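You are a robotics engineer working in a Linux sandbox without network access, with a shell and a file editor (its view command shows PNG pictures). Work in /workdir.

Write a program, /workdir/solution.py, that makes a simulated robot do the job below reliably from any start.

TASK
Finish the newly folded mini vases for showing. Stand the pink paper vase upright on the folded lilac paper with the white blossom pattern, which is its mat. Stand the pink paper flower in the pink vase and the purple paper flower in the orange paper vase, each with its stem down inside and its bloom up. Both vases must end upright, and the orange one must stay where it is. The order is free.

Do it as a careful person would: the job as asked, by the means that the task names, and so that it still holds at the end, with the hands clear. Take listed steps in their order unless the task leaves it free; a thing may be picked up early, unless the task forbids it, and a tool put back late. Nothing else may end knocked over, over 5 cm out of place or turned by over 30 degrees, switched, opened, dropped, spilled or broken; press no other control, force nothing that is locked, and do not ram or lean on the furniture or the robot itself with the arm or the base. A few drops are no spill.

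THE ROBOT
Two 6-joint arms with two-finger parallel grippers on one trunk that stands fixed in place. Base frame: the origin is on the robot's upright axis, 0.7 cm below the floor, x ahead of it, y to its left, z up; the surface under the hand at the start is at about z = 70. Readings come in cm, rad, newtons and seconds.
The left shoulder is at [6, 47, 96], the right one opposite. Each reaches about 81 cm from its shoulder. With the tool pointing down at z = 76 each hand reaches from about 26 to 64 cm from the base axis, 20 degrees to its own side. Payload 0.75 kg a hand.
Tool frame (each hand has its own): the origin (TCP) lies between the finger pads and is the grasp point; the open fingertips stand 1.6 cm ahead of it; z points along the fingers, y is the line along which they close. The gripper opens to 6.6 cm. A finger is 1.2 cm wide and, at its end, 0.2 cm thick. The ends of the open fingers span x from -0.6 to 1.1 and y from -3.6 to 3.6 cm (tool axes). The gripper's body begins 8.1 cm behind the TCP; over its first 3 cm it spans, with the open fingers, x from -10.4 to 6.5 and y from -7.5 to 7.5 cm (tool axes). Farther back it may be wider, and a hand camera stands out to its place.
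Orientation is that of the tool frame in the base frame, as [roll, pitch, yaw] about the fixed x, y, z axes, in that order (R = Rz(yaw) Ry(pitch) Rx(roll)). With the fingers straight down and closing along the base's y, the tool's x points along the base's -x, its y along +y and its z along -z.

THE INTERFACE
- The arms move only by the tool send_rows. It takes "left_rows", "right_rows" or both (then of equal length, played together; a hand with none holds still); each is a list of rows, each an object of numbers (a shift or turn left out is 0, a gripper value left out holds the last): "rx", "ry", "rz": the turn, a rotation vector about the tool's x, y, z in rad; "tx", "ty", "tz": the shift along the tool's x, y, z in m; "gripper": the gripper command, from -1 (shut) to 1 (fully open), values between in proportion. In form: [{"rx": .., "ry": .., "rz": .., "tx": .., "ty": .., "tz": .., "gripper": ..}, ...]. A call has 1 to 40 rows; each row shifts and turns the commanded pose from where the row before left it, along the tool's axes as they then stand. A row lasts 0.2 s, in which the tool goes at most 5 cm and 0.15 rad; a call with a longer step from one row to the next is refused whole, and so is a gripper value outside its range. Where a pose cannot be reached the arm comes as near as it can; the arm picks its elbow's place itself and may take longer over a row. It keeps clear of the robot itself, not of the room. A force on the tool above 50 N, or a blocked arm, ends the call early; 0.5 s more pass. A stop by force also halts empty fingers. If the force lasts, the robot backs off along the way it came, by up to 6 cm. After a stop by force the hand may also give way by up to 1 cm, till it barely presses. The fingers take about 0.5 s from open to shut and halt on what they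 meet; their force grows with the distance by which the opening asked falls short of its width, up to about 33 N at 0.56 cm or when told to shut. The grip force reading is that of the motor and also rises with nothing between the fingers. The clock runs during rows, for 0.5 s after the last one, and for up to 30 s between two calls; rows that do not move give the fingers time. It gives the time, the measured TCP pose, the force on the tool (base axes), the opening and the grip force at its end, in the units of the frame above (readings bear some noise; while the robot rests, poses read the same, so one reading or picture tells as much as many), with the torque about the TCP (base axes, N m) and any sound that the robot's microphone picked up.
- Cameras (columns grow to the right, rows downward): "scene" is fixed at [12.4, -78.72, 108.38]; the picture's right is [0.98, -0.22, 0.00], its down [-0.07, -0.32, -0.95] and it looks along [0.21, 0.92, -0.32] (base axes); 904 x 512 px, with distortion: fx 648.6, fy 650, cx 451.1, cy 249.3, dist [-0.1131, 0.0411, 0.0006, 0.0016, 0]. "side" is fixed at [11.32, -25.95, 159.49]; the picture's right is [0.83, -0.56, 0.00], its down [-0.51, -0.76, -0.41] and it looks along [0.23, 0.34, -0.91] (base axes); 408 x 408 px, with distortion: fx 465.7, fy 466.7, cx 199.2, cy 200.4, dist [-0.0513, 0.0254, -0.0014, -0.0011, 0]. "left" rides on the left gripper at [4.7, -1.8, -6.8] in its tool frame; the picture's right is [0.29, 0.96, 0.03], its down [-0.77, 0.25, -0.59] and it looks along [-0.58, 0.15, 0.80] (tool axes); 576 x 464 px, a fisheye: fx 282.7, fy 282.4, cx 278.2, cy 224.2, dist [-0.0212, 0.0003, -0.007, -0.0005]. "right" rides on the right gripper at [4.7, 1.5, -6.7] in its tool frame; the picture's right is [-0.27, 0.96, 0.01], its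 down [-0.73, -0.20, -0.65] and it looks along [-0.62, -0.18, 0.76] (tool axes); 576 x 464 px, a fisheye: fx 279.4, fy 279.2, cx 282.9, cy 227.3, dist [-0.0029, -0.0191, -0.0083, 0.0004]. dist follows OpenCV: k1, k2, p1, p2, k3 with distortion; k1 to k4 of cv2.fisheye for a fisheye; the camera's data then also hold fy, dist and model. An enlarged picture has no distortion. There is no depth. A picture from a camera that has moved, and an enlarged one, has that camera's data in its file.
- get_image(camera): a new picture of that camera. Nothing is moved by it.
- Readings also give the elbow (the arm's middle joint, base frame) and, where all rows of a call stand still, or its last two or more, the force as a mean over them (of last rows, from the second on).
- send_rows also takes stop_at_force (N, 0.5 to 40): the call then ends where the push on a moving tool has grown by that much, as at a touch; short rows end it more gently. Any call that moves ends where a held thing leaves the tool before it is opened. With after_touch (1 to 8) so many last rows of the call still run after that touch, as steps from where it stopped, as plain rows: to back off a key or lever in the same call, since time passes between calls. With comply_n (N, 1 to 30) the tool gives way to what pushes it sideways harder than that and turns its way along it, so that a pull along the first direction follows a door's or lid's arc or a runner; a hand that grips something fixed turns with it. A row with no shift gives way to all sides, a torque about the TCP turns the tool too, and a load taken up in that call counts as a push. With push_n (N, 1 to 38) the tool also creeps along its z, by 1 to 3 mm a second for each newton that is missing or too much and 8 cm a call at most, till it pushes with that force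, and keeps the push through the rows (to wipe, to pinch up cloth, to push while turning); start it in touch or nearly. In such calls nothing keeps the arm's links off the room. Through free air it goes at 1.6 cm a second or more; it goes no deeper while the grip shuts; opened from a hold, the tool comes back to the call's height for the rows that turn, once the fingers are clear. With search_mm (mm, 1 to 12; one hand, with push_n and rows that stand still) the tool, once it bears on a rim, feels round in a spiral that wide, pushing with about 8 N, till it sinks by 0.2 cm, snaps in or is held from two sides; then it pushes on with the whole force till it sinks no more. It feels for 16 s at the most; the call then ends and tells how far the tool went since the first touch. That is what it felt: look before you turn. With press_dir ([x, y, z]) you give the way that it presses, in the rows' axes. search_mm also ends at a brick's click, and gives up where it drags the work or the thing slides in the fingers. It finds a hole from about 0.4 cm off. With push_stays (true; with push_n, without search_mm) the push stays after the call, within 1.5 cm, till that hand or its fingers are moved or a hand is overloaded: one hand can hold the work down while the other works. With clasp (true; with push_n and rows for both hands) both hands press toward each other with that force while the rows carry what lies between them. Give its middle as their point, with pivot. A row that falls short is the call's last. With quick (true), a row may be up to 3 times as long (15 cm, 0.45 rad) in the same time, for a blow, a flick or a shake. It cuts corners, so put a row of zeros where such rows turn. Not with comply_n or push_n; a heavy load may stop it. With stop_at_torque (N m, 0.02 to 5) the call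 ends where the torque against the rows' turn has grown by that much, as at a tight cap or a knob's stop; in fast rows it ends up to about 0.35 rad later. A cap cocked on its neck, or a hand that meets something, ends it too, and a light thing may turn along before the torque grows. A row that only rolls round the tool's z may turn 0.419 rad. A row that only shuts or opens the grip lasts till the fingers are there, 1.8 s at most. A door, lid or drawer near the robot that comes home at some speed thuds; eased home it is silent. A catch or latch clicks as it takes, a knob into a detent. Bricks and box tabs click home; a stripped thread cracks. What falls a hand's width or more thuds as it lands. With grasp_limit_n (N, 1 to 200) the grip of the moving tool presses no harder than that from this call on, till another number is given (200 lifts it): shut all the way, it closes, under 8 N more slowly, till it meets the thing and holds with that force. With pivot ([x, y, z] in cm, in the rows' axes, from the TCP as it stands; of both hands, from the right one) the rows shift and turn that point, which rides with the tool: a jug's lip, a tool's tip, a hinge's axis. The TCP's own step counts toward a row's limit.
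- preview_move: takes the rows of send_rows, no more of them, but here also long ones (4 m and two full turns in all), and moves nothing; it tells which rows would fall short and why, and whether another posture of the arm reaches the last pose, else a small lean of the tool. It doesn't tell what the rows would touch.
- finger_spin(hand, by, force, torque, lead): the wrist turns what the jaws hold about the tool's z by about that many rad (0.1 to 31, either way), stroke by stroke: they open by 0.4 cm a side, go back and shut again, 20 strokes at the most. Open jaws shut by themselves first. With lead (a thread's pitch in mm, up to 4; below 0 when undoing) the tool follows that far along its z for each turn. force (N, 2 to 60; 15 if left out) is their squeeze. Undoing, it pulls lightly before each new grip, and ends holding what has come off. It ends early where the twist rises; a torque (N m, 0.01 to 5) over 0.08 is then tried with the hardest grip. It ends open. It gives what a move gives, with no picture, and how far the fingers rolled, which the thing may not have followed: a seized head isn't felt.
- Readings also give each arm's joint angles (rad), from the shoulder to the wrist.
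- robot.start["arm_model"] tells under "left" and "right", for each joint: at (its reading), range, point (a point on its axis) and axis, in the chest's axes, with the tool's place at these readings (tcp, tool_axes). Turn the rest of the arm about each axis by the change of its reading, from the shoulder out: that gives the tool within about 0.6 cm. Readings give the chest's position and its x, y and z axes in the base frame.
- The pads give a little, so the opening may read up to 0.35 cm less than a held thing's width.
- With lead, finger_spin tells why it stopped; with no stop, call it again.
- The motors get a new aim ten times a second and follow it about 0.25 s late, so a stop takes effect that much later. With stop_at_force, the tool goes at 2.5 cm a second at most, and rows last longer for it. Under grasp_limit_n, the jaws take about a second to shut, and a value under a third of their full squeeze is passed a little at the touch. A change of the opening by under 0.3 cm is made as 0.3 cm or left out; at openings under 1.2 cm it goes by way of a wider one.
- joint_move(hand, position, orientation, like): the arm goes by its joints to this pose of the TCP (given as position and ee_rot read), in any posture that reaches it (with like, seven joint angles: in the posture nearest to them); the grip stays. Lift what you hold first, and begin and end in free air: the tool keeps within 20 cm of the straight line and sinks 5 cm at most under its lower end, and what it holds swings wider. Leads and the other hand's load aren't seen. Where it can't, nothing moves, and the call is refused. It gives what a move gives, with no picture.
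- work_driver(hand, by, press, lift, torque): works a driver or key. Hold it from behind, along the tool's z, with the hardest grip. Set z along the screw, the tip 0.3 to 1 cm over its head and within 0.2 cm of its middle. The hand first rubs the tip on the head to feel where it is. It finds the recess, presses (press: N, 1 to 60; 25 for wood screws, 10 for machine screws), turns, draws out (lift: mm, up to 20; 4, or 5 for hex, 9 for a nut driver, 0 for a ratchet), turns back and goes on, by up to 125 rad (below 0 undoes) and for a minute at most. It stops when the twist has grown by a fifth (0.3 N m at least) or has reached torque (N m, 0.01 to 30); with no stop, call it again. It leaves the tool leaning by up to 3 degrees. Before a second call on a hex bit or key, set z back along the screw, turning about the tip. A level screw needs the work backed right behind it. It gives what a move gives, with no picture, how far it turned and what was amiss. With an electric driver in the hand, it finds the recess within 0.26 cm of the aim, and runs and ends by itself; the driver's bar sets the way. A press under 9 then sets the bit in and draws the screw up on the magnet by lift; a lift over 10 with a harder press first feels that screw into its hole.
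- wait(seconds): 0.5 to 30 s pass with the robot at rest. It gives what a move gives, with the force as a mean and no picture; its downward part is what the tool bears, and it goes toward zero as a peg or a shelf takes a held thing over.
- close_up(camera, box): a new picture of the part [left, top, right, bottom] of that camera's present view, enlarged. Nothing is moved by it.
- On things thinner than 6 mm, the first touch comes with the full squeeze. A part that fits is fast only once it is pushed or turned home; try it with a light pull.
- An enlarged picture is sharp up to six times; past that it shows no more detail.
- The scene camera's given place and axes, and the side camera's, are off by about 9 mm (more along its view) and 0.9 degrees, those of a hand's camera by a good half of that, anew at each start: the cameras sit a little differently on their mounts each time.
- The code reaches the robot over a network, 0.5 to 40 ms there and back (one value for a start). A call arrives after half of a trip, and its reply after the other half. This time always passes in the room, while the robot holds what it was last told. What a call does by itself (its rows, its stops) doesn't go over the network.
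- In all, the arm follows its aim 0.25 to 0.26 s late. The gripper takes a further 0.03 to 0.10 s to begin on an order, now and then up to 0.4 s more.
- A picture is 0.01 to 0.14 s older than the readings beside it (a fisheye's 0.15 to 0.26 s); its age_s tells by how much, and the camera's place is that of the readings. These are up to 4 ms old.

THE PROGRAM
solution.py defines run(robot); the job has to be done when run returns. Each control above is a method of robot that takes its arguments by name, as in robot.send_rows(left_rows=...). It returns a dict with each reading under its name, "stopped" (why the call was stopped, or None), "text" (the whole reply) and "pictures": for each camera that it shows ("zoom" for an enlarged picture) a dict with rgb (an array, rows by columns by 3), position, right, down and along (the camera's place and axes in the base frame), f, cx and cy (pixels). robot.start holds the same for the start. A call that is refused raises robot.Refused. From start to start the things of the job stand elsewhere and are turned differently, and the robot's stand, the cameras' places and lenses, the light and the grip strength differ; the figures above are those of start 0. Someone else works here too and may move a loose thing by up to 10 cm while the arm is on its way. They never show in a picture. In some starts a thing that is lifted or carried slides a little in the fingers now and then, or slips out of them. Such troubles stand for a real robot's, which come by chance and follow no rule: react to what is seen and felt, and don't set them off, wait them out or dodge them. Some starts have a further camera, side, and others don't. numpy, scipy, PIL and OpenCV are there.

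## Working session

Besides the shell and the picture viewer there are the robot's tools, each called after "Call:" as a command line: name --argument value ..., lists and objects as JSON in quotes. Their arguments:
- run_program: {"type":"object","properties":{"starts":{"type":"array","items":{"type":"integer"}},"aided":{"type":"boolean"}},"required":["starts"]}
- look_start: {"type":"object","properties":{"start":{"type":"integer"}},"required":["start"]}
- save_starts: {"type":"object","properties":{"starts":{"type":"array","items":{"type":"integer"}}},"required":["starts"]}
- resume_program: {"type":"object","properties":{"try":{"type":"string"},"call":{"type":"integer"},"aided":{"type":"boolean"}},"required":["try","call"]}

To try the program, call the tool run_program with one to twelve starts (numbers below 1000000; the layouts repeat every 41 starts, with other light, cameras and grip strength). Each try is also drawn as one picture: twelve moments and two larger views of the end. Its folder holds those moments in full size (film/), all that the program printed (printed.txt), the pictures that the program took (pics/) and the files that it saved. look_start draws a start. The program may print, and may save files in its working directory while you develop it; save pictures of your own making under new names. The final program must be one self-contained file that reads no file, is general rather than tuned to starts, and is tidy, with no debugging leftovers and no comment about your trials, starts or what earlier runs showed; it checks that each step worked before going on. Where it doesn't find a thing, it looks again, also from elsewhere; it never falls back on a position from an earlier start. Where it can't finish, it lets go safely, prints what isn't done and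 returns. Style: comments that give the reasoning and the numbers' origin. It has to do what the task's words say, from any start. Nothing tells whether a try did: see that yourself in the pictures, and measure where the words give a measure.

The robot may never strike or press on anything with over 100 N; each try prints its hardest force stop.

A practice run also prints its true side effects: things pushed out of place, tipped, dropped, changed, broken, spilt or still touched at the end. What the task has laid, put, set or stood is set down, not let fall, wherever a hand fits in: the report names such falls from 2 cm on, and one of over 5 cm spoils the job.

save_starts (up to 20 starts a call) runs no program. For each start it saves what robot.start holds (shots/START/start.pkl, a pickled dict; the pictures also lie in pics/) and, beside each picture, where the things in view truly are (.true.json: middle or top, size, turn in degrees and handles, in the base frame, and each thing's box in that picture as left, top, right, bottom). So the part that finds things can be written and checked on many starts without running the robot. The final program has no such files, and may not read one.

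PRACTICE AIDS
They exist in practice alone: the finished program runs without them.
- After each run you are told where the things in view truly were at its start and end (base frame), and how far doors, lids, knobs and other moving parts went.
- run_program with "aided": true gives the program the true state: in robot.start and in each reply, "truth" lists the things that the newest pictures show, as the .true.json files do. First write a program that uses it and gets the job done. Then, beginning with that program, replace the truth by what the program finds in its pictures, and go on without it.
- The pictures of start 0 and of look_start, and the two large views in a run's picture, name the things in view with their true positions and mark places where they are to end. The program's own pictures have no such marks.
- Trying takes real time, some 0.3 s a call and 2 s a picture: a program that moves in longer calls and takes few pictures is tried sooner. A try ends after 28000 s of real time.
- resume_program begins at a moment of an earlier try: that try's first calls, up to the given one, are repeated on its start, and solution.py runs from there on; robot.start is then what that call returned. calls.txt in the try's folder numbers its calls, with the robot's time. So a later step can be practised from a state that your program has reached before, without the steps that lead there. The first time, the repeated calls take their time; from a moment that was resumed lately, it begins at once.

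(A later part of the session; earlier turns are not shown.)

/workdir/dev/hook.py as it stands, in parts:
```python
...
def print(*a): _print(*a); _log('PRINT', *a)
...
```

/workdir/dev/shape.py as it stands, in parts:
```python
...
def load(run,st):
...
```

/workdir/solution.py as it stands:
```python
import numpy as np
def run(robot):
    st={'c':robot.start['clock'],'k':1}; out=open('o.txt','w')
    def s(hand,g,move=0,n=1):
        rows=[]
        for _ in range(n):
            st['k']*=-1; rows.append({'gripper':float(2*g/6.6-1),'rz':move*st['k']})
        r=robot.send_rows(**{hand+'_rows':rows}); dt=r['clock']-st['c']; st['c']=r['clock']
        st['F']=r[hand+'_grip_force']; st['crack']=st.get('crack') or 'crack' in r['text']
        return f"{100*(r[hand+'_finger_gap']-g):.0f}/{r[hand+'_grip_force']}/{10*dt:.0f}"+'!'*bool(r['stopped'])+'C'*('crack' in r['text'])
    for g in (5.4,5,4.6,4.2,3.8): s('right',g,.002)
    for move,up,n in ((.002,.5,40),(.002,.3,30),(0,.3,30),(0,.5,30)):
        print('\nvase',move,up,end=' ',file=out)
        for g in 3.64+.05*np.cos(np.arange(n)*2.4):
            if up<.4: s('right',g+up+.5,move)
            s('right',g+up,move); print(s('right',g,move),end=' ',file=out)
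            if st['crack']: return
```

View /workdir/start0/pics/000_scene.png

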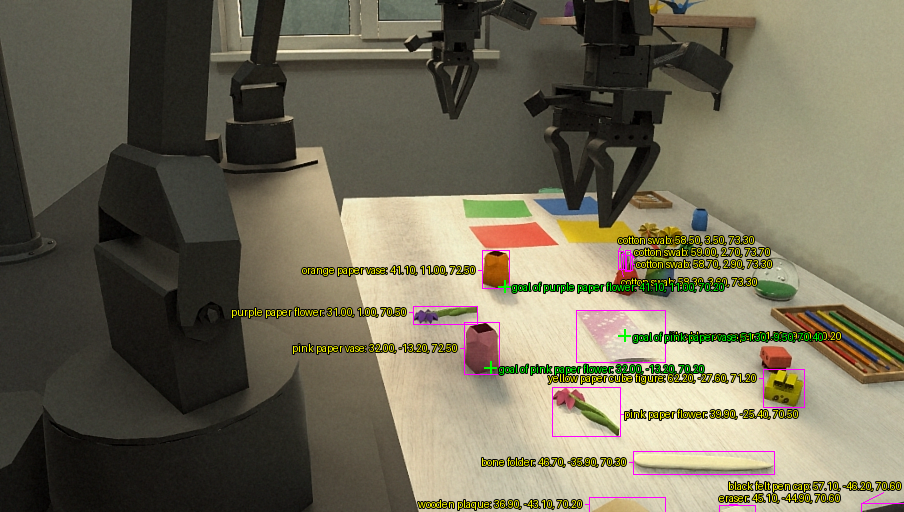

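```bash
cd /workdir && ls runs | tail -20; for r in 021 022 023 024 025; do echo "== $r"; cat runs/${r}_start0/o.txt 2>/dev/null | cut -c1-900; done
```

```text
016_start3
017_start1
017_start16
017_start2
017_start3
018_start1
018_start16
018_start2
018_start3
019_start16
019_start2
020_start0
020_start1
020_start2
020_start3
021_start0
022_start0
023_start0
024_start0
025_start0
== 021
== 022
== 023
== 024
free small 0 0.04 0.08 0.12 0.16 -0.11 -0.07 -0.03 0.01 0.05 0.09 0.13 0.17 -0.06 -0.02 0.02
free wider 0 0.04 0.06 -0.04 -0.02 0.00 0.02 0.04 -0.06 -0.04 -0.02
free narrow 0 0.03 0.07 -0.01 0.03 0.07 0.11 0.15 0.00 0.04 0.08 0.12
free small 0.002 0.00 0.04 0.08 0.12 -0.11 -0.07 -0.03 0.01 0.05 0.09 0.13 0.17 -0.10 -0.06 -0.02
free wider 0.002 0.00 0.02 0.04 -0.06 -0.04 -0.02 0.00 0.02 -0.04 -0.02
free narrow 0.002 0.03 0.07 -0.04 -0.00 0.04 0.08 0.12 0.16 -0.08 -0.04 -0.00
free small 0.02 0.08 0.12 0.16 -0.07 -0.03 0.01 0.05 0.09 0.13 0.17 -0.10 -0.06 -0.02 0.02 0.06
free wider 0.02 -0.04 -0.02 0.00 0.02 -0.04 -0.02 0.00 0.02 0.04 0.06
free narrow 0.02 0.07 0.03 0.07 0.11 -0.00 0.04 0.08 0.12 0.16 -0.00 0.04
vase 0.002 0.5 -0.01/0.1/1.2 0.01/0.5/1.2 -0.00/0.4/1.2 -0.03/0.1/1.2 -0.02/0.4/0.7 -0.00/0.0/0.7 0.05/0.0/1.2 -0.01/0.4/1.2 -0.01/0.0/0.7 0.02/0.8/0.7 0.02/0.0/0.7 0.03/0.0/1.2 0.01/0.7/1.2 0.03/0.0/1.3 0.03/0.7/0.7 0.01/0.3/1.2 0.00/0.4/0.7 0.02/0.5/1.2 0.04/0.6/1.2 0.00/0.9/1.3
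vase 0.002 1.2 -0.01/1.1/0.7 0.04/1.4/0.7 0.04/1.3/1.2 -0.10/3.7/1.2 0.05/3.1/0.8 0.04/2.1/0.7 0.09/3.4/1.2 -0.01/0.4/2.0!C -0.01/0.0/1.2 0.02/0.0/1.2 0.02/0.1/0.7 0.03/0.1/1.2 0.01/0.1/1.2 -0.01/0.1/1.2 -0.00/0.1/1.2 -0.02/0.1/0.7 0.00/0.1/0.7 0.02/0.0/1.2 0.00/0.0/1.2 -0.03/0.0/0.8
vase 0 0.5 -0.01/0.1/0.7 0.01/0.0/0.7 -0.03/0.2/0.9 0.01/0.1/0.9 0.02/0.1/0.9 -0.00/0.1/1.0 -0.02/0.0/0.7 -0.01/0.0/0.7 -0.01/0.0/0.9 0.02/0.2/0.9 0.02/0.1/0.9 0.03/0.1/0.7 0.01/0.1/0.7 -0.01/0.1/0.9 -0.00/0.1/0.9 -0.02/0.0/0.9 0.00/0.1/1.0 0.02/0.1/0.9 0.00/0.1/0.7 -0.03/0.1/0.9
vase 0 1.2 -0.01/0.0/0.9 0.01/0.1/1.2 -0.03/0.0/0.9 0.01/0.1/0.9 0.02/0.0/0.9 -0.00/0.0/0.9 -0.02/0.1/0.9 -0.01/0.1/0.9 -0.01/0.1/0.9 0.02/0.1/0.7 0.02/0.0/0.9 0.03/0.0/0.9 0.01/0.0/0.9 -0.01/0.0/0.9 -0.00/0.2/0.9 -0.02/0.1/0.9 0.00/0.2/0.9 0.02/0.1/1.0 0.00/0.1/0.9 -0.03/0.0/0.7
== 025

vase 0.002 0.5 2/0.5/8 -1/0.0/12 -5/0.1/7 4/0.0/12 -0/0.1/12 3/0.2/12 -4/0.0/7 -3/0.1/12 2/0.1/7 -0/0.0/12 5/0.1/12 6/0.1/12 -1/0.0/12 2/0.2/8 -2/0.0/7 -4/0.0/12 3/0.1/12 -0/0.1/12 3/0.0/7 -5/0.1/12 -2/0.0/12 2/0.1/12 -1/0.0/13 -6/0.0/7 5/0.1/12 -0/0.1/7 2/0.1/12 -3/0.0/12 -3/0.0/8 3/0.0/7 -0/0.1/7 4/0.1/12 -6/0.1/12 -1/0.0/12 2/0.0/7 -2/0.0/7 -5/0.1/7 4/0.0/12 -0/0.0/12 3/0.2/12 
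vase 0.002 0.3 2/0.0/7 -1/0.1/12 -5/0.0/12 4/0.1/12 -0/0.1/7 3/0.1/12 -4/0.1/12 -3/0.0/7 2/0.1/12 -0/0.1/12 5/0.1/12 6/0.2/7 -1/0.1/12 2/0.1/12 -2/0.0/12 -4/0.0/7 3/0.0/12 -0/0.0/13 3/0.0/12 -5/0.1/7 -2/0.1/12 2/0.0/13 -1/0.0/7 -6/0.1/12 5/0.1/12 -0/0.1/12 2/0.1/7 -3/0.1/12 -3/0.1/13 3/0.0/12 
vase 0 0.3 2/0.0/7 -1/0.1/12 -5/0.1/12 4/0.1/7 -0/0.1/12 3/0.2/12 -4/0.1/12 -3/0.1/7 2/0.1/12 -0/0.0/12 5/0.0/7 6/0.1/12 -1/0.1/12 2/0.0/13 -2/0.2/12 -4/0.1/12 3/0.0/12 -0/0.1/7 3/0.1/8 -5/0.0/12 -2/0.1/13 2/0.0/7 -1/0.0/12 -6/0.0/12 5/0.0/7 -0/0.1/7 2/0.1/12 -3/0.1/12 -3/0.0/12 3/0.1/7 
vase 0 0.5 2/0.0/9 -1/0.0/9 -5/0.0/8 4/0.0/7 -0/0.1/7 3/0.0/9 -4/0.1/9 -3/0.0/9 2/0.1/10 -0/0.1/7 5/0.0/7 6/0.1/9 -1/0.0/9 2/0.1/9 -2/0.1/9 -4/0.0/7 3/0.1/13 -0/0.1/9 3/0.2/9 -5/0.0/9 -2/0.1/9 2/0.0/7 -1/0.0/9 -6/0.0/9 5/0.0/7 -0/0.0/7 2/0.0/7 -3/0.1/9 -3/0.1/9 3/0.1/9 
```

```bash
cd /workdir && grep -n "pinch\|MOVE" runs/020_start0/log.txt | head -8 | cut -c1-200; cat > dev/exp6.py <<'EOF'
import numpy as np
HAND,G0,COARSE='right',1.48,(3.1,2.7,2.3,1.9)
def run(robot):
    st={'c':robot.start['clock'],'k':1}; out=open('o.txt','w')
    def s(g,move=0,extra=0,**opt):
        st['k']*=-1
        rows=[{'gripper':float(2*g/6.6-1),'rz':move*st['k']}]+[{}]*extra
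        r=robot.send_rows(**{HAND+'_rows':rows},**opt); dt=r['clock']-st['c']; st['c']=r['clock']
        return r[HAND+'_finger_gap'],r[HAND+'_grip_force'],dt,bool(r['stopped']),'crack' in r['text']
    for g in COARSE: s(g)
    g=G0
    styles={'n4':(0,.4,{}),'m4':(.002,.4,{}),'n3':(0,.3,{}),'m3':(.002,.3,{})}
    gap=COARSE[-1]
    for i in range(50):
        for name,(move,up,opt) in styles.items():
            if abs(g+up-gap)<.3: s(g+up+.5)
            g0=s(g+up)[0]
            gap,F,dt,stop,crack=s(g,move,**opt)
            print(i,name,f'{g0:.2f} {g:.2f} {gap:.2f} {F} {dt:.2f}',int(stop),int(crack),end=' ',file=out)
            if gap<g-.09:
                r=robot.wait(seconds=.5); st['c']=r['clock']; print('W',r[HAND+'_finger_gap'],r[HAND+'_grip_force'],end='',file=out)
            elif F<.6: g-=.03
            elif F>1.4: g+=.03
            print(file=out,flush=True)
            if g<.7: return
EOF
cp dev/exp6.py solution.py; sed -n 130,136p runs/020_start0/calls.txt | cut -c1-200
```

```text
10:[ 22    10] MOVE the pink vase right OnMat cost 0.1 z [0.45, -0.45, -0.77] x [-0.54, 0.54, -0.64] 0.6s
19:[ 61    61]   pinch 4.73:0.0 4.30:0.0 4.17:0.4 3.92:3.3 True d -0.15 low 0.63
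37:[111    90] MOVE the pink flower right InVase cost 0.2 z [-0.46, -0.07, -0.88] x [-0.87, -0.12, 0.47] 0.1s
46:[141   122]   pinch 2.53:0.0 2.10:0.1 1.63:0.1 1.59:1.4 True d 0.03 low 0.22
77:[242   159] MOVE the pink vase right OnTable cost 32.1 z [-0.0, -0.79, -0.62] x [-0.0, -0.62, 0.79] 0.4s
86:[294   250]   pinch 4.05:0.0 3.96:0.0 3.83:0.0 3.69:2.7 True d 0.05 low 0.11
181:[541   288] MOVE the purple flower left OnTable cost 3.7 z [0.0, 0.0, -1.0] x [-0.99, -0.14, -0.0] 0.5s
190:[566   371]   pinch 2.53:0.1 2.10:0.0 1.67:0.4 1.59:1.1 True d 0.03 low 0.10
130 109.2 s close_up
131 110.6 s send_rows
132 111.9 s send_rows
133 113.2 s send_rows
134 114.5 s send_rows
135 115.7 s send_rows
136 116.9 s send_rows
```

Call:
resume_program --try "020_start0" --call 134

```text
start 0: the program ran to its end; ended at 217 s after 104 calls; force stops 0; side effects: pink flower broken; the hand isn't clear of pink flower; picture: runs/026_start0/film.png
truly, at the start (base frame, cm): pink paper vase middle [32.0, -13.2, 72.5], turned 102.0 degrees; lilac blossom paper middle [51.5, -9.5, 70.2], its own corners [[55.6, -3.0, 70.1], [54.0, -16.8, 70.1], [54.0, -16.8, 70.1], [55.6, -3.0, 70.1]], 51% lying open; purple paper flower middle [31.0, 1.0, 70.5], turned -175.0 degrees; orange paper vase top [41.1, 11.0, 70.2], turned 36.0 degrees; pink paper flower middle [39.9, -25.4, 70.5], turned 108.0 degrees; pink paper vase top [32.0, -13.2, 70.2], turned 102.0 degrees; bone folder middle [46.7, -35.9, 70.3], turned -18.0 degrees; orange paper vase middle [41.1, 11.0, 72.5], turned 36.0 degrees; wooden plaque middle [36.9, -43.1, 70.2], turned -69.0 degrees; eraser middle [45.1, -44.9, 70.6], turned -86.0 degrees; yellow paper cube figure middle [62.2, -27.6, 71.2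], turned 104.0 degrees; cotton swab middle [58.3, 3.6, 73.3], turned -123.0 degrees; cotton swab middle [58.5, 3.5, 73.3], turned -4.0 degrees; black felt pen cap middle [57.1, -46.2, 70.6], turned -91.0 degrees; cotton swab middle [58.7, 2.9, 73.3], turned -31.0 degrees; cotton swab middle [59.0, 2.7, 73.7], turned -6.0 degrees
truly, at the end (base frame, cm): pink paper vase middle [50.8, -9.0, 72.6], turned 145.0 degrees; lilac blossom paper middle [51.5, -9.5, 70.1], its own corners [[55.6, -3.0, 70.1], [54.0, -16.8, 70.1], [54.0, -16.8, 70.1], [55.6, -3.0, 70.1]], 51% lying open; purple paper flower middle [31.0, 1.0, 70.5], turned -175.0 degrees; orange paper vase top [41.1, 11.0, 70.2], turned 36.0 degrees; pink paper flower middle [39.7, -25.8, 70.5], turned 96.0 degrees; pink paper vase top [50.7, -8.9, 70.4], turned 145.0 degrees; bone folder middle [46.7, -35.9, 70.3], turned -18.0 degrees; wooden plaque middle [36.9, -43.1, 70.2], turned -69.0 degrees; eraser middle [45.1, -44.9, 70.6], turned -86.0 degrees; yellow paper cube figure middle [62.2, -27.6, 71.2], turned 104.0 degrees; red paper cube figure middle [65.3, -22.3, 71.2], turned -80.0 degrees; black felt pen cap middle [57.1, -46.2, 70.6], turned -91.0 degrees; black felt pen middle [61.8, -46.2, 70.6], turned -91.0 degrees; ink pad lid middle [49.6, -55.7, 71.4], turned to -0.0 degrees (shut 0.0, open 120.0); ink pad middle [49.8, -55.9, 70.6], turned -139.0 degrees; cotton swab middle [58.7, 2.9, 73.3], turned -31.0 degrees
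truly, parts that move: ink pad lid turns from 0 (shut) to 120 (open) degrees: -0 at the start, -0 to -0 on the way, -0 at the end
```

```bash
cd /workdir && cat runs/026_start0/o.txt
```

```text
0 n4 1.91 1.48 1.52 0.2 0.70 0 0 
0 m4 1.79 1.45 1.44 1.3 0.70 0 0 
0 n3 1.76 1.45 1.44 0.4 1.20 0 0 
0 m3 1.76 1.42 1.44 0.1 1.20 0 0 
1 n4 1.76 1.39 1.40 1.5 1.30 0 0 
1 m4 1.83 1.42 1.44 0.7 1.20 0 0 
1 n3 1.76 1.42 1.44 0.2 0.70 0 0 
1 m3 1.68 1.39 1.40 1.8 1.20 0 0 
2 n4 1.83 1.42 1.44 0.8 1.20 0 0 
2 m4 1.83 1.42 1.44 0.3 1.20 0 0 
2 n3 1.64 1.39 1.40 2.2 0.70 0 0 
2 m3 1.72 1.42 1.44 0.6 1.20 0 0 
3 n4 1.83 1.42 1.44 1.1 5.50 0 0 
3 m4 1.83 1.42 1.44 0.1 1.20 0 0 
3 n3 1.64 1.39 1.40 1.5 0.70 0 0 
3 m3 1.72 1.42 1.44 0.3 0.70 0 0 
4 n4 1.83 1.39 1.25 32.2 0.90 0 0 W 1.36 0.0
4 m4 1.76 1.39 1.36 0.0 1.20 0 0 
4 n3 1.68 1.36 1.36 0.2 0.70 0 0 
4 m3 1.68 1.33 1.36 0.2 0.70 0 0 
5 n4 1.68 1.30 1.25 0.1 1.20 0 0 
5 m4 1.68 1.27 1.25 0.1 1.20 0 0 
5 n3 1.56 1.24 1.25 0.0 1.30 0 0 
5 m3 1.56 1.21 1.17 0.0 1.20 0 0 
6 n4 1.56 1.18 1.17 0.1 0.70 0 0 
6 m4 1.56 1.15 1.17 0.0 1.20 0 0 
6 n3 1.44 1.12 1.17 0.0 1.20 0 0 
6 m3 1.36 1.09 1.05 0.7 1.20 0 0 
7 n4 1.44 1.09 1.05 0.1 0.70 0 0 
7 m4 1.44 1.06 1.05 0.4 1.20 0 0 
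7 n3 1.36 1.03 1.05 0.1 1.20 0 0 
7 m3 1.29 1.00 0.94 0.2 0.70 0 0 
8 n4 1.33 0.97 0.90 0.1 0.70 0 0 
8 m4 1.40 0.94 0.97 0.1 0.70 0 0 
8 n3 1.17 0.91 0.94 0.3 1.20 0 0 
8 m3 1.13 0.88 0.86 0.0 1.20 0 0 
9 n4 1.25 0.85 0.86 0.0 0.70 0 0 
9 m4 1.29 0.82 0.74 0.0 1.20 0 0 
9 n3 1.05 0.79 0.90 0.2 1.20 0 0 
9 m3 1.09 0.76 0.74 0.1 1.20 0 0 
10 n4 1.13 0.73 0.66 0.0 0.90 0 0 
```

```bash
cd /workdir && python - <<'EOF'
import json,glob
for f in glob.glob('shots/0/pics/*scene*.true.json'):
    for t in json.load(open(f)) if isinstance(json.load(open(f)),list) else json.load(open(f)).get('things',[]):
        if t['name'] in('eraser','bone folder','pink paper flower'): print(t)
EOF
cat > dev/exp7.py <<'EOF'
import numpy as np
from scipy.spatial.transform import Rotation as R
HAND='right'
def run(robot):
    st={'c':robot.start['clock'],'k':1}; out=open('o.txt','w')
    def s(g,move=0,extra=0,**opt):
        st['k']*=-1
        rows=[{'gripper':float(2*g/6.6-1),'rz':move*st['k']}]+[{}]*extra
        r=robot.send_rows(**{HAND+'_rows':rows},**opt); dt=r['clock']-st['c']; st['c']=r['clock']
        return r[HAND+'_finger_gap'],r[HAND+'_grip_force'],dt,bool(r['stopped']),'crack' in r['text']
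    M=R.from_euler('xyz',robot.start[HAND+'_ee_rot']).as_matrix()
    def mv(d,n):
        v=M.T@np.array(d)/100/n
        r=robot.send_rows(right_rows=[dict(zip(('tx','ty','tz'),map(float,v)))]*n); st['c']=r['clock']
    mv((0,0,6),6); s(5.5); mv((5.2,-19.5,0),10); mv((0,0,-5.9),12)
    g=5.5
    while g>.6:
        g-=.35; gap,F,*_=s(g)
        if F>1: break
    print('contact',g,gap,F,file=out,flush=True)
    if g<=.6: return
    w=gap+.02
    rng=np.random.default_rng(0)
    for i in range(260):
        move=rng.choice([0,.002]); up=rng.choice([.3,.38,.5,1.0]); pen=rng.choice([.02,.05,.1]); g=w-pen
        if abs(g+up-gap)<.3: s(g+up+.5)
        g0=s(g+up)[0]
        gap,F,dt,stop,crack=s(g,float(move))
        print(i,move,up,pen,f'{g0:.2f} {g:.2f} {gap:.2f} {F} {dt:.2f}',int(stop),int(crack),end=' ',file=out)
        r=robot.wait(seconds=.5); st['c']=r['clock']; print(r[HAND+'_finger_gap'],r[HAND+'_grip_force'],file=out,flush=True)
EOF
cp dev/exp7.py solution.py
```

```text
{'name': 'pink paper flower', 'centre': [39.9, -25.4, 70.5], 'size': [9.1, 3.4, 1.0], 'yaw': 108.0, 'tilt': 0, 'foot_top_z': [70.0, 71.1], 'box': [552, 387, 620, 436]}
{'name': 'bone folder', 'centre': [46.7, -35.9, 70.3], 'size': [12.6, 1.9, 0.6], 'yaw': -18.0, 'tilt': 0, 'foot_top_z': [70.0, 70.6], 'box': [633, 451, 774, 474]}
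{'name': 'eraser', 'centre': [45.1, -44.9, 70.6], 'size': [5.2, 2.0, 1.0], 'yaw': -86.0, 'tilt': 0, 'foot_top_z': [70.0, 71.1], 'box': [719, 505, 755, 521]}
```

Call:
resume_program --try "020_start0" --call 134

```text
start 0: the program ran to its end; ended at 140 s after 19 calls; force stops 0; side effects: none; picture: runs/027_start0/film.png
truly, at the start (base frame, cm): pink paper vase middle [32.0, -13.2, 72.5], turned 102.0 degrees; lilac blossom paper middle [51.5, -9.5, 70.2], its own corners [[55.6, -3.0, 70.1], [54.0, -16.8, 70.1], [54.0, -16.8, 70.1], [55.6, -3.0, 70.1]], 51% lying open; purple paper flower middle [31.0, 1.0, 70.5], turned -175.0 degrees; orange paper vase top [41.1, 11.0, 70.2], turned 36.0 degrees; pink paper flower middle [39.9, -25.4, 70.5], turned 108.0 degrees; pink paper vase top [32.0, -13.2, 70.2], turned 102.0 degrees; bone folder middle [46.7, -35.9, 70.3], turned -18.0 degrees; orange paper vase middle [41.1, 11.0, 72.5], turned 36.0 degrees; wooden plaque middle [36.9, -43.1, 70.2], turned -69.0 degrees; eraser middle [45.1, -44.9, 70.6], turned -86.0 degrees; yellow paper cube figure middle [62.2, -27.6, 71.2], turned 104.0 degrees; cotton swab middle [58.3, 3.6, 73.3], turned -123.0 degrees; cotton swab middle [58.5, 3.5, 73.3], turned -4.0 degrees; black felt pen cap middle [57.1, -46.2, 70.6], turned -91.0 degrees; cotton swab middle [58.7, 2.9, 73.3], turned -31.0 degrees; cotton swab middle [59.0, 2.7, 73.7], turned -6.0 degrees
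truly, at the end (base frame, cm): pink paper vase middle [50.8, -9.0, 72.6], turned 145.0 degrees; lilac blossom paper middle [51.5, -9.5, 70.1], its own corners [[55.6, -3.0, 70.1], [54.0, -16.8, 70.1], [54.0, -16.8, 70.1], [55.6, -3.0, 70.1]], 51% lying open; purple paper flower middle [31.0, 1.0, 70.5], turned -175.0 degrees; orange paper vase top [41.1, 11.0, 70.2], turned 36.0 degrees; pink paper flower middle [39.9, -25.4, 70.5], turned 108.0 degrees; pink paper vase top [50.7, -8.9, 70.4], turned 145.0 degrees; eraser middle [45.1, -44.9, 70.6], turned -86.0 degrees; bone folder middle [46.7, -35.9, 70.3], turned -18.0 degrees; wooden plaque middle [36.9, -43.1, 70.2], turned -69.0 degrees; black felt pen cap middle [57.1, -46.2, 70.6], turned -91.0 degrees; ink pad lid middle [49.6, -55.7, 71.4], turned to -0.0 degrees (shut 0.0, open 120.0); ink pad middle [49.8, -55.9, 70.6], turned -139.0 degrees; pink felt pen cap middle [57.3, -50.7, 70.6], turned -84.0 degrees; black felt pen middle [61.8, -46.2, 70.6], turned -91.0 degrees; pink felt pen middle [61.9, -50.2, 70.6], turned -84.0 degrees; wooden plaque middle [34.0, -61.0, 70.2], turned -148.0 degrees
truly, parts that move: ink pad lid turns from 0 (shut) to 120 (open) degrees: -0 at the start, -0 to -0 on the way, -0 at the end
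```

```bash
cd /workdir && cat runs/027_start0/o.txt; sed -i 's/mv((0,0,-5.9),12)/mv((0,0,-6.0),12)\n    for _ in range(3):\n        p=robot.wait(seconds=.5)["right_position"]; print(p,robot.start["right_position"],file=out); mv((0,0,robot.start["right_position"][2]-.35-p[2]),3)/' dev/exp7.py; cp dev/exp7.py solution.py
```

```text
contact 0.2500000000000008 0.27 0.0
```

Call:
resume_program --try "020_start0" --call 134

```text
start 0: the program ran to its end; ended at 1003 s after 942 calls; force stops 0; side effects: none; picture: runs/028_start0/film.png
truly, at the start (base frame, cm): pink paper vase middle [32.0, -13.2, 72.5], turned 102.0 degrees; lilac blossom paper middle [51.5, -9.5, 70.2], its own corners [[55.6, -3.0, 70.1], [54.0, -16.8, 70.1], [54.0, -16.8, 70.1], [55.6, -3.0, 70.1]], 51% lying open; purple paper flower middle [31.0, 1.0, 70.5], turned -175.0 degrees; orange paper vase top [41.1, 11.0, 70.2], turned 36.0 degrees; pink paper flower middle [39.9, -25.4, 70.5], turned 108.0 degrees; pink paper vase top [32.0, -13.2, 70.2], turned 102.0 degrees; bone folder middle [46.7, -35.9, 70.3], turned -18.0 degrees; orange paper vase middle [41.1, 11.0, 72.5], turned 36.0 degrees; wooden plaque middle [36.9, -43.1, 70.2], turned -69.0 degrees; eraser middle [45.1, -44.9, 70.6], turned -86.0 degrees; yellow paper cube figure middle [62.2, -27.6, 71.2], turned 104.0 degrees; cotton swab middle [58.3, 3.6, 73.3], turned -123.0 degrees; cotton swab middle [58.5, 3.5, 73.3], turned -4.0 degrees; black felt pen cap middle [57.1, -46.2, 70.6], turned -91.0 degrees; cotton swab middle [58.7, 2.9, 73.3], turned -31.0 degrees; cotton swab middle [59.0, 2.7, 73.7], turned -6.0 degrees
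truly, at the end (base frame, cm): pink paper vase middle [50.8, -9.0, 72.6], turned 145.0 degrees; lilac blossom paper middle [51.5, -9.5, 70.1], its own corners [[55.6, -3.0, 70.1], [54.0, -16.8, 70.1], [54.0, -16.8, 70.1], [55.6, -3.0, 70.1]], 51% lying open; purple paper flower middle [31.0, 1.0, 70.5], turned -175.0 degrees; orange paper vase top [41.1, 11.0, 70.2], turned 36.0 degrees; pink paper flower middle [39.9, -25.4, 70.5], turned 108.0 degrees; pink paper vase top [50.7, -8.9, 70.4], turned 145.0 degrees; eraser middle [45.1, -44.9, 70.6], turned -86.0 degrees; wooden plaque middle [36.9, -43.1, 70.2], turned -69.0 degrees; bone folder middle [46.7, -35.9, 70.3], turned -18.0 degrees; black felt pen cap middle [57.1, -46.2, 70.6], turned -91.0 degrees; ink pad lid middle [49.6, -55.7, 71.4], turned to -0.0 degrees (shut 0.0, open 120.0); ink pad middle [49.8, -55.9, 70.6], turned -139.0 degrees; pink felt pen cap middle [57.3, -50.7, 70.6], turned -84.0 degrees; black felt pen middle [61.8, -46.2, 70.6], turned -91.0 degrees; pink felt pen middle [61.9, -50.2, 70.6], turned -84.0 degrees; wooden plaque middle [34.0, -61.0, 70.2], turned -148.0 degrees
truly, parts that move: ink pad lid turns from 0 (shut) to 120 (open) degrees: -0 at the start, -0 to -0 on the way, -0 at the end
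```

```bash
cd /workdir && head -4 runs/028_start0/o.txt; python - <<'EOF'
import numpy as np
d=np.array([[float(x) for x in l.split()] for l in open('runs/028_start0/o.txt').readlines()[4:]])
for mv in (0,.002):
  for up in (.3,.38,.5,1.0):
    for pen in (.02,.05,.1):
        e=d[(d[:,1]==mv)&(d[:,2]==up)&(d[:,3]==pen)]
        print(mv,up,pen,' '.join(f"{r[7]:.0f}"+(f">{r[12]:.0f}" if abs(r[12]-r[7])>.7 else '')+(f"({100*(r[6]-r[5]):.0f})" if r[6]-r[5]<-.05 else '')+{7:'a',8:'a',12:'b',13:'b'}.get(round(r[8]*10),'c') for r in e))
EOF
```

```text
[43.99, -43.24, 72.54] [38.6, -24.43, 71.67]
[44.03, -43.2, 71.41] [38.6, -24.43, 71.67]
[44.05, -43.2, 71.4] [38.6, -24.43, 71.67]
contact 5.15 5.34 4.3
0 0.3 0.02 6a 5a 6c 6a 7c 6a 6b 5c 7c
0 0.3 0.05 6a 7c 6a 7a 7c 6c 6a 5a 6c 4c 6c
0 0.3 0.1 6a 6>5a 7c 6c 4c 7c 6c 6c 6c 5c
0 0.38 0.02 7>6c 6c 7>8a 6c 6c 7c 7a
0 0.38 0.05 7c 6c 7c 6c 6c 7c 4c 7c 4a 7c 6a 8>7c 5>4a 7a
0 0.38 0.1 6a 7c 7a 8>6b 7c 6c 6c 8c 5a 8>7c
0 0.5 0.02 7c 6c 6c 6c 6a 7c 7c 6c 7c 7c 6>8c
0 0.5 0.05 6c 7c 4c 7c 6c 8c 6a 7c
0 0.5 0.1 6a 6c 7a 7a 8>6c 6c 7c 6a 6c 7c 7c 6c
0 1.0 0.02 6c 5c 5c 5c 6c 5a 4c 4>5c 6a 4a 5c 4c 6c 7c 5c 7c
0 1.0 0.05 6c 5a 6c 6c
0 1.0 0.1 7c 7c 6c 6c 3c 3c 5c
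0.002 0.3 0.02 7>6b 6a 6b 6b 7a 7b 6a 5a 5b
0.002 0.3 0.05 6a 6b 6a 6b 6b 5c 6a 6b 6b 6>5b 5a
0.002 0.3 0.1 6a 6b 7a 7a 7b 6b 6a 6a 6a 6>5a 6b 4>5a
0.002 0.38 0.02 7>6a 7b 7a 6b 5b 7b 4>5a 6b 5a 7b 7b
0.002 0.38 0.05 6b 7b 6b 7>6a 7b
0.002 0.38 0.1 7a 6>5b 7b 7b 7b 7>5b 6a 7b 5a 7>6a
0.002 0.5 0.02 4b 6b 7a 5a 5>6b 6b 8b 7b 7b 5b
0.002 0.5 0.05 7b 7a 7b 7a 5b 7a 6b 7b 5b
0.002 0.5 0.1 6b 6b 6a 6b 8>7b 4b 7b 6>7b 7b 6a 6b 6a 5b 6>6a 7a 8b
0.002 1.0 0.02 5b 5b 5>6b 6b 5b 6a 6>5b 5b 6b 5b 6b 5>6b 6a 4a 5a 7b 5>5b 5b 6b 7b
0.002 1.0 0.05 4b 6b 5a 5b 6b 4b 5>7a 5>4b 6b 4b 8a 5>6b 4a
0.002 1.0 0.1 7a 6a 5b 7a 5b 7b 6a 6a 7>6a 6b 7>6b 4b 6b 5a 7b
```

```bash
cd /workdir && sed -i 's/\[2\]-.35-p/[2]+.3-p/; s/if F>1: break/if F>1 and g<2.4: break/' dev/exp7.py; cp dev/exp7.py solution.py; cat > dev/an7.py <<'EOF'
import numpy as np,sys
L=open(f'runs/{sys.argv[1]}_start0/o.txt').readlines(); print(L[2:4])
d=np.array([[float(x) for x in l.split()] for l in L[4:]])
for mv in (0,.002):
  for up in (.3,.38,.5,1.0):
    for pen in (.02,.05,.1):
        e=d[(d[:,1]==mv)&(d[:,2]==up)&(d[:,3]==pen)]
        print(mv,up,pen,' '.join(f"{r[7]:.0f}"+(f">{r[12]:.0f}" if abs(r[12]-r[7])>.9 else '')+(f"({100*(r[6]-r[5]):.0f})" if r[6]-r[5]<-.05 else '')+{7:'a',8:'a',12:'b',13:'b'}.get(round(r[8]*10),'c') for r in e))
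EOF
```

```text
(no output)
```

Call:
resume_program --try "020_start0" --call 134

```text
start 0: the program ran to its end; ended at 1057 s after 850 calls; force stops 0; side effects: eraser is still touched; picture: runs/029_start0/film.png
truly, at the start (base frame, cm): pink paper vase middle [32.0, -13.2, 72.5], turned 102.0 degrees; lilac blossom paper middle [51.5, -9.5, 70.2], its own corners [[55.6, -3.0, 70.1], [54.0, -16.8, 70.1], [54.0, -16.8, 70.1], [55.6, -3.0, 70.1]], 51% lying open; purple paper flower middle [31.0, 1.0, 70.5], turned -175.0 degrees; orange paper vase top [41.1, 11.0, 70.2], turned 36.0 degrees; pink paper flower middle [39.9, -25.4, 70.5], turned 108.0 degrees; pink paper vase top [32.0, -13.2, 70.2], turned 102.0 degrees; bone folder middle [46.7, -35.9, 70.3], turned -18.0 degrees; orange paper vase middle [41.1, 11.0, 72.5], turned 36.0 degrees; wooden plaque middle [36.9, -43.1, 70.2], turned -69.0 degrees; eraser middle [45.1, -44.9, 70.6], turned -86.0 degrees; yellow paper cube figure middle [62.2, -27.6, 71.2], turned 104.0 degrees; cotton swab middle [58.3, 3.6, 73.3], turned -123.0 degrees; cotton swab middle [58.5, 3.5, 73.3], turned -4.0 degrees; black felt pen cap middle [57.1, -46.2, 70.6], turned -91.0 degrees; cotton swab middle [58.7, 2.9, 73.3], turned -31.0 degrees; cotton swab middle [59.0, 2.7, 73.7], turned -6.0 degrees
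truly, at the end (base frame, cm): pink paper vase middle [50.8, -9.0, 72.6], turned 145.0 degrees; lilac blossom paper middle [51.5, -9.5, 70.1], its own corners [[55.6, -3.0, 70.1], [54.0, -16.8, 70.1], [54.0, -16.8, 70.1], [55.6, -3.0, 70.1]], 51% lying open; purple paper flower middle [31.0, 1.0, 70.5], turned -175.0 degrees; orange paper vase top [41.1, 11.0, 70.2], turned 36.0 degrees; pink paper flower middle [39.9, -25.4, 70.5], turned 108.0 degrees; pink paper vase top [50.7, -8.9, 70.4], turned 145.0 degrees; eraser middle [46.7, -46.5, 70.6], turned -62.0 degrees; bone folder middle [46.7, -35.9, 70.3], turned -18.0 degrees; wooden plaque middle [36.9, -43.1, 70.2], turned -69.0 degrees; black felt pen cap middle [57.1, -46.2, 70.6], turned -91.0 degrees; ink pad lid middle [49.6, -55.7, 71.4], turned to -0.0 degrees (shut 0.0, open 120.0); ink pad middle [49.8, -55.9, 70.6], turned -139.0 degrees; pink felt pen cap middle [57.3, -50.7, 70.6], turned -84.0 degrees; black felt pen middle [61.8, -46.2, 70.6], turned -91.0 degrees; pink felt pen middle [61.9, -50.2, 70.6], turned -84.0 degrees; wooden plaque middle [34.0, -61.0, 70.2], turned -148.0 degrees
truly, parts that move: ink pad lid turns from 0 (shut) to 120 (open) degrees: -0 at the start, -0 to -0 on the way, -0 at the end
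```

```bash
cd /workdir && python dev/an7.py 029
```

```text
['[43.99, -43.21, 71.9] [38.6, -24.43, 71.67]\n', 'contact 2.000000000000001 1.95 1.2\n']
0 0.3 0.02 0b 0b 0b 1a 0b 1b 1b 1b 1b
0 0.3 0.05 30(-9)a 1b 1b 33a 33a 33b 0b 8b 2a 1a 32a
0 0.3 0.1 3a 33a 3>4b 3b 4b 33c 3b 32a 3b 33c
0 0.38 0.02 1b 0a 1a 0c 0>1a 0c 0a
0 0.38 0.05 2b 1c 1c 2b 32b 32b 3b 1c 1c 0a 8b 2>0b 1c 8>7b
0 0.38 0.1 3b 33a 3a 4a 3b 33b 33a 3b 4a 2a
0 0.5 0.02 0c 1a 0c 0c 0a 0c 1c 0c 0c 0a 1c
0 0.5 0.05 2a 2c 3a 32c 32c 2a 1c 2c
0 0.5 0.1 3a 3c 3c 8>33a 3c 3c 34c 3c 3c 3c 3c 4c
0 1.0 0.02 0c 0c 1a 1c 1c 1a 0a 1c 0c 1a 1c 0c 1c 2c 0c 0c
0 1.0 0.05 2c 2c 1a 33(-9)c
0 1.0 0.1 3a 3c 33a 33c 3c 3a 3c
0.002 0.3 0.02 1a 1b 0b 1b 0b 0a 1a 1a 1b
0.002 0.3 0.05 8b 1b 32(-9)b 32(-9)b 0b 3b 0a 32(-9)b 0b 32(-9)a 32(-9)b
0.002 0.3 0.1 2b 3a 34b 3a 33b 33b 33c 33b 3b 33c 3a 3a
0.002 0.38 0.02 1a 1b 1a 0a 0a 0a 1a 0b 0a 0a 1a
0.002 0.38 0.05 8b 1b 1b 0a 1a
0.002 0.38 0.1 3b 3b 33a 3b 34a 33c 13>33a 33a 3a 32>33a
0.002 0.5 0.02 0b 0b 1a 1b 0b 0a 0b 1b 0a 0b
0.002 0.5 0.05 33(-9)b 1b 2b 7b 32b 8b 33(-9)c 33(-9)b 1a
0.002 0.5 0.1 33c 3b 4a 33b 33b 33b 3b 33c 33c 3b 3a 3b 3a 33b 33c 33b
0.002 1.0 0.02 0a 1b 1b 1b 1b 0a 0>1b 1a 1b 1b 0b 0b 0b 1a 1b 0b 1b 0b 1a 0b
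0.002 1.0 0.05 2b 33(-9)b 32b 32b 33b 32b 1a 2a 33(-9)b 1b 2b 2b 3b
0.002 1.0 0.1 3b 4a 3a 33b 33c 33c 3>4b 3a 3b 3b 3b 33a 33b 33c 33b
```

```bash
cd /workdir && python - <<'EOF'
import numpy as np,collections
L=open('runs/029_start0/o.txt').readlines()
d=np.array([[float(x) for x in l.split()] for l in L[4:]])
T=collections.defaultdict(list)
for r in d: T[(r[5],r[2],r[4])].append(f"{r[6]:.2f}/{r[7]}"+'m'*int(r[1]>0))
for k in sorted(T): print(k,' '.join(T[k][:16]))
EOF
```

```text
(np.float64(1.87), np.float64(0.3), np.float64(2.15)) 1.95/2.5m 1.95/3.1 1.95/3.2m 1.95/2.7 1.95/3.2m 1.95/3.2 1.95/3.5 1.95/3.4 1.83/32.9m 1.83/33.1m 1.83/32.5 1.95/3.0m 1.95/3.3 1.83/33.0 1.95/2.9m 1.95/2.9m
(np.float64(1.87), np.float64(0.3), np.float64(2.18)) 1.83/33.6m 1.87/32.9 1.83/33.4m 1.87/32.7 1.83/33.2m 1.83/33.3m
(np.float64(1.87), np.float64(0.38), np.float64(2.22)) 1.95/3.1 1.95/3.2m 1.95/2.7 1.95/2.8m 1.95/2.8m 1.95/3.1 1.95/3.5
(np.float64(1.87), np.float64(0.38), np.float64(2.26)) 1.83/32.9 1.95/3.1m 1.83/33.0m 1.87/33.5m 1.83/33.1m 1.95/3.8 1.91/12.9m 1.83/33.1m 1.95/3.1 1.83/33.1 1.83/32.7 1.83/32.2m 1.95/2.5
(np.float64(1.87), np.float64(0.5), np.float64(2.34)) 1.95/3.4m 1.95/2.9 1.95/3.6m 1.95/3.1 1.95/3.3 1.95/3.3m 1.95/3.0m 1.95/3.3 1.95/3.2m 1.95/3.2 1.95/3.1m 1.95/3.2 1.95/3.1 1.95/3.5
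(np.float64(1.87), np.float64(0.5), np.float64(2.38)) 1.83/32.8m 1.83/33.1m 1.83/32.8m 1.83/33.0m 1.95/3.4m 1.91/8.4 1.95/2.9 1.87/33.2m 1.95/3.4 1.87/33.9 1.83/32.8m 1.83/32.7m
(np.float64(1.87), np.float64(0.5), np.float64(2.42)) 1.87/33.4m 1.83/32.8m
(np.float64(1.87), np.float64(1.0), np.float64(2.85)) 1.95/3.1 1.95/3.0m 1.95/2.8 1.95/3.6m 1.95/3.3m 1.95/2.6 1.95/3.2 1.95/3.1m 1.95/3.0m 1.95/2.8m 1.95/3.3m 1.95/2.6m 1.95/2.8 1.83/32.9m
(np.float64(1.87), np.float64(1.0), np.float64(2.89)) 1.87/32.7 1.83/32.6m 1.83/33.0m 1.83/33.0 1.87/32.8m 1.87/32.7m 1.83/33.0m 1.83/33.0m
(np.float64(1.92), np.float64(0.3), np.float64(2.18)) 1.95/2.6m
(np.float64(1.92), np.float64(0.3), np.float64(2.22)) 1.99/0.9m 1.99/0.9 1.99/0.5m 1.99/0.9 1.95/0.3 1.95/0.5m 1.95/1.7 1.95/0.6
(np.float64(1.92), np.float64(0.3), np.float64(2.26)) 1.91/7.6m 1.83/30.1 1.83/32.3m 1.83/32.2m 1.87/32.6 1.87/32.7 1.87/32.6 1.99/0.5m 1.83/32.5m 1.83/32.4m 1.91/7.8 1.83/31.9m 1.87/32.4
(np.float64(1.92), np.float64(0.38), np.float64(2.26)) 1.91/8.1m 1.95/2.4 1.87/32.3 1.87/32.3 1.95/2.6 1.91/7.6 1.99/1.6 1.99/0.4m 1.91/8.0
(np.float64(1.92), np.float64(0.38), np.float64(2.3)) 1.95/2.0
(np.float64(1.92), np.float64(0.38), np.float64(2.34)) 1.99/1.1 1.99/0.6 1.99/0.7m 1.95/1.0m 1.95/0.8 1.95/0.7 1.95/0.4 1.95/0.7 1.95/0.9m
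(np.float64(1.92), np.float64(0.5), np.float64(2.38)) 1.95/2.4m 1.95/2.4 1.95/2.1 1.95/2.8 1.95/2.5
(np.float64(1.92), np.float64(0.5), np.float64(2.46)) 1.83/33.1m 1.99/1.1m 1.91/7.3m 1.87/32.0m 1.91/7.9m 1.87/31.9 1.87/32.1 1.83/32.6m 1.95/0.6 1.83/32.6m 1.95/0.9m 1.95/2.3
(np.float64(1.92), np.float64(1.0), np.float64(2.89)) 1.95/2.5 1.95/2.5m 1.95/2.2m 1.95/2.1m 1.95/2.9m
(np.float64(1.92), np.float64(1.0), np.float64(2.92)) 1.99/1.5m 1.95/1.7 1.95/1.3 1.87/32.2m 1.83/32.7m 1.95/0.6m
(np.float64(1.92), np.float64(1.0), np.float64(2.96)) 1.83/32.8m 1.87/32.4m 1.87/32.7m 1.87/32.1m 1.83/32.7 1.99/0.7m
(np.float64(1.95), np.float64(0.3), np.float64(2.22)) 1.99/0.8m 1.99/0.6m 1.95/0.6 1.95/1.0m 1.99/0.8 1.95/1.1m
(np.float64(1.95), np.float64(0.3), np.float64(2.26)) 1.99/0.3 1.99/0.5 1.99/0.0 1.99/0.8 1.99/0.0 1.99/1.1 1.99/0.1m 1.99/1.1 1.99/0.1m 1.99/0.3m 1.99/0.6m 1.99/0.8m
(np.float64(1.95), np.float64(0.38), np.float64(2.34)) 1.99/0.6 1.99/1.1m 1.99/1.1m 1.99/1.0 1.99/0.7m 1.99/0.2 1.99/0.9m 1.99/1.1m
(np.float64(1.95), np.float64(0.38), np.float64(2.38)) 1.99/0.2 1.99/0.1 1.99/0.1m 1.99/0.2m 1.99/0.0m 1.99/0.3m 1.99/0.2 1.99/0.3m 1.99/0.5m 1.99/0.2
(np.float64(1.95), np.float64(0.5), np.float64(2.46)) 1.99/0.4m 1.99/0.0 1.99/0.6 1.99/0.1 1.99/0.7m 1.99/0.7m 1.99/0.0m 1.99/0.2 1.99/0.2m 1.99/0.3 1.95/0.9m 1.99/0.6 1.99/0.2 1.99/0.1m 1.99/0.2 1.99/0.5m
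(np.float64(1.95), np.float64(0.5), np.float64(2.5)) 1.99/0.1m 1.99/0.1m 1.99/0.0
(np.float64(1.95), np.float64(1.0), np.float64(2.92)) 1.99/0.4 1.99/0.9 1.99/0.7 1.99/0.8m 1.99/0.7m 1.99/0.9m 1.99/0.6 1.99/1.0m 1.95/0.9 1.95/1.3m 1.95/1.3m 1.95/0.8 1.99/1.6 1.95/0.5
(np.float64(1.95), np.float64(1.0), np.float64(2.96)) 1.99/0.2m 1.99/0.4 1.99/0.7 1.99/0.6m 1.99/0.2m 1.99/0.3 1.99/0.8 1.99/0.0m 1.99/0.6m 1.99/0.8m 1.99/0.6m 1.99/0.5 1.99/0.1m 1.99/0.2m 1.99/1.1 1.99/0.4m
```

```bash
cd /workdir && sed -n '1p;150,156p' runs/029_start0/calls.txt; cat > dev/exp8.py <<'EOF'
import numpy as np
HAND,W='right',1.97
def run(robot):
    out=open('o.txt','w')
    def s(g):
        r=robot.send_rows(**{HAND+'_rows':[{'gripper':float(2*g/6.6-1)}]})
        return r[HAND+'_finger_gap'],r[HAND+'_grip_force']
    rng=np.random.default_rng(0)
    for i in range(90):
        pen=rng.uniform(0,.25)
        s(3.2); g0=s(W-pen+.3)[0]
        gap,F=s(g0-.2)
        r=robot.wait(seconds=.5)
        print(g0,gap,F,r[HAND+'_grip_force'],file=out,flush=True)
EOF
cp dev/exp8.py solution.py
```

```text
1 5.6 s send_rows
150 136.2 s send_rows
151 136.9 s send_rows
152 137.6 s send_rows
153 138.3 s send_rows
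154 139.5 s send_rows
155 141.2 s send_rows
156 142.4 s send_rows
```

Call:
resume_program --try "029_start0" --call 156

```text
start 0: the program ran to its end; ended at 485 s after 360 calls; force stops 0; side effects: eraser is still touched; picture: runs/030_start0/film.png
truly, at the start (base frame, cm): pink paper vase middle [32.0, -13.2, 72.5], turned 102.0 degrees; lilac blossom paper middle [51.5, -9.5, 70.2], its own corners [[55.6, -3.0, 70.1], [54.0, -16.8, 70.1], [54.0, -16.8, 70.1], [55.6, -3.0, 70.1]], 51% lying open; purple paper flower middle [31.0, 1.0, 70.5], turned -175.0 degrees; orange paper vase top [41.1, 11.0, 70.2], turned 36.0 degrees; pink paper flower middle [39.9, -25.4, 70.5], turned 108.0 degrees; pink paper vase top [32.0, -13.2, 70.2], turned 102.0 degrees; bone folder middle [46.7, -35.9, 70.3], turned -18.0 degrees; orange paper vase middle [41.1, 11.0, 72.5], turned 36.0 degrees; wooden plaque middle [36.9, -43.1, 70.2], turned -69.0 degrees; eraser middle [45.1, -44.9, 70.6], turned -86.0 degrees; yellow paper cube figure middle [62.2, -27.6, 71.2], turned 104.0 degrees; cotton swab middle [58.3, 3.6, 73.3], turned -123.0 degrees; cotton swab middle [58.5, 3.5, 73.3], turned -4.0 degrees; black felt pen cap middle [57.1, -46.2, 70.6], turned -91.0 degrees; cotton swab middle [58.7, 2.9, 73.3], turned -31.0 degrees; cotton swab middle [59.0, 2.7, 73.7], turned -6.0 degrees
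truly, at the end (base frame, cm): pink paper vase middle [50.8, -9.0, 72.6], turned 145.0 degrees; lilac blossom paper middle [51.5, -9.5, 70.1], its own corners [[55.6, -3.0, 70.1], [54.0, -16.8, 70.1], [54.0, -16.8, 70.1], [55.6, -3.0, 70.1]], 51% lying open; purple paper flower middle [31.0, 1.0, 70.5], turned -175.0 degrees; orange paper vase top [41.1, 11.0, 70.2], turned 36.0 degrees; pink paper flower middle [39.9, -25.4, 70.5], turned 108.0 degrees; pink paper vase top [50.7, -8.9, 70.4], turned 145.0 degrees; eraser middle [45.7, -45.4, 70.6], turned -65.0 degrees; wooden plaque middle [36.9, -43.1, 70.2], turned -69.0 degrees; bone folder middle [46.7, -35.9, 70.3], turned -18.0 degrees; black felt pen cap middle [57.1, -46.2, 70.6], turned -91.0 degrees; ink pad lid middle [49.6, -55.7, 71.4], turned to -0.0 degrees (shut 0.0, open 120.0); ink pad middle [49.8, -55.9, 70.6], turned -139.0 degrees; pink felt pen cap middle [57.3, -50.7, 70.6], turned -84.0 degrees; black felt pen middle [61.8, -46.2, 70.6], turned -91.0 degrees; pink felt pen middle [61.9, -50.2, 70.6], turned -84.0 degrees; wooden plaque middle [34.0, -61.0, 70.2], turned -148.0 degrees
truly, parts that move: ink pad lid turns from 0 (shut) to 120 (open) degrees: -0 at the start, -0 to -0 on the way, -0 at the end
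```

```bash
cd /workdir && python - <<'EOF'
import numpy as np,collections
d=np.loadtxt('runs/030_start0/o.txt')
T=collections.defaultdict(list)
for r in d: T[float(r[0])].append(f"{r[1]:.2f}/{r[2]}"+(f">{r[3]}" if abs(r[3]-r[2])>1 else ''))
for k in sorted(T): print(k,' '.join(T[k]))
EOF
```

```text
2.03 1.91/6.6 1.91/6.1 1.91/6.5 1.91/7.0 1.91/5.8 1.91/6.7 1.91/6.2 1.91/6.3 1.91/5.8 1.91/5.8 1.91/6.0 1.91/6.5 1.91/6.4 1.91/5.8 1.91/6.0
2.07 1.91/5.0 1.91/5.5 1.91/5.7 1.91/5.0 1.91/5.0 2.07/0.1 2.07/0.1 1.91/5.3 1.91/5.4 2.07/0.0 1.91/5.3 1.91/5.7 1.91/5.2 1.91/5.4 1.91/5.7
2.11 1.95/3.7 1.95/3.6 1.91/3.6 1.95/4.0 1.95/4.1 1.95/4.3 1.91/3.8 1.95/4.3 1.95/3.7
2.15 1.95/3.4 1.95/2.5>3.6 1.95/3.5 1.95/2.5 2.15/0.0 2.15/0.1 2.15/0.1 1.95/3.5 1.95/3.3 1.95/3.3 1.95/2.8 1.95/3.3 1.95/3.1 1.95/3.5 1.95/3.4 1.95/2.8 1.95/3.2 1.95/2.8 1.95/3.7 1.95/3.5 1.95/3.5 1.95/3.7
2.18 1.95/2.5 1.95/2.8 1.95/2.9
2.22 1.99/0.7 1.95/1.4 1.95/0.8 1.95/0.5 1.99/0.5 1.95/1.2 1.99/0.8 1.95/1.2 1.99/0.5 1.95/1.4 1.95/1.0 1.99/1.0 1.95/1.0 1.95/1.3 1.95/1.2 1.95/1.1
2.26 1.99/0.3 1.99/0.1 1.99/0.3 1.99/0.7 1.99/0.8 1.99/0.6 1.99/0.7 1.99/0.3 1.99/0.1
2.3 2.03/0.1
```

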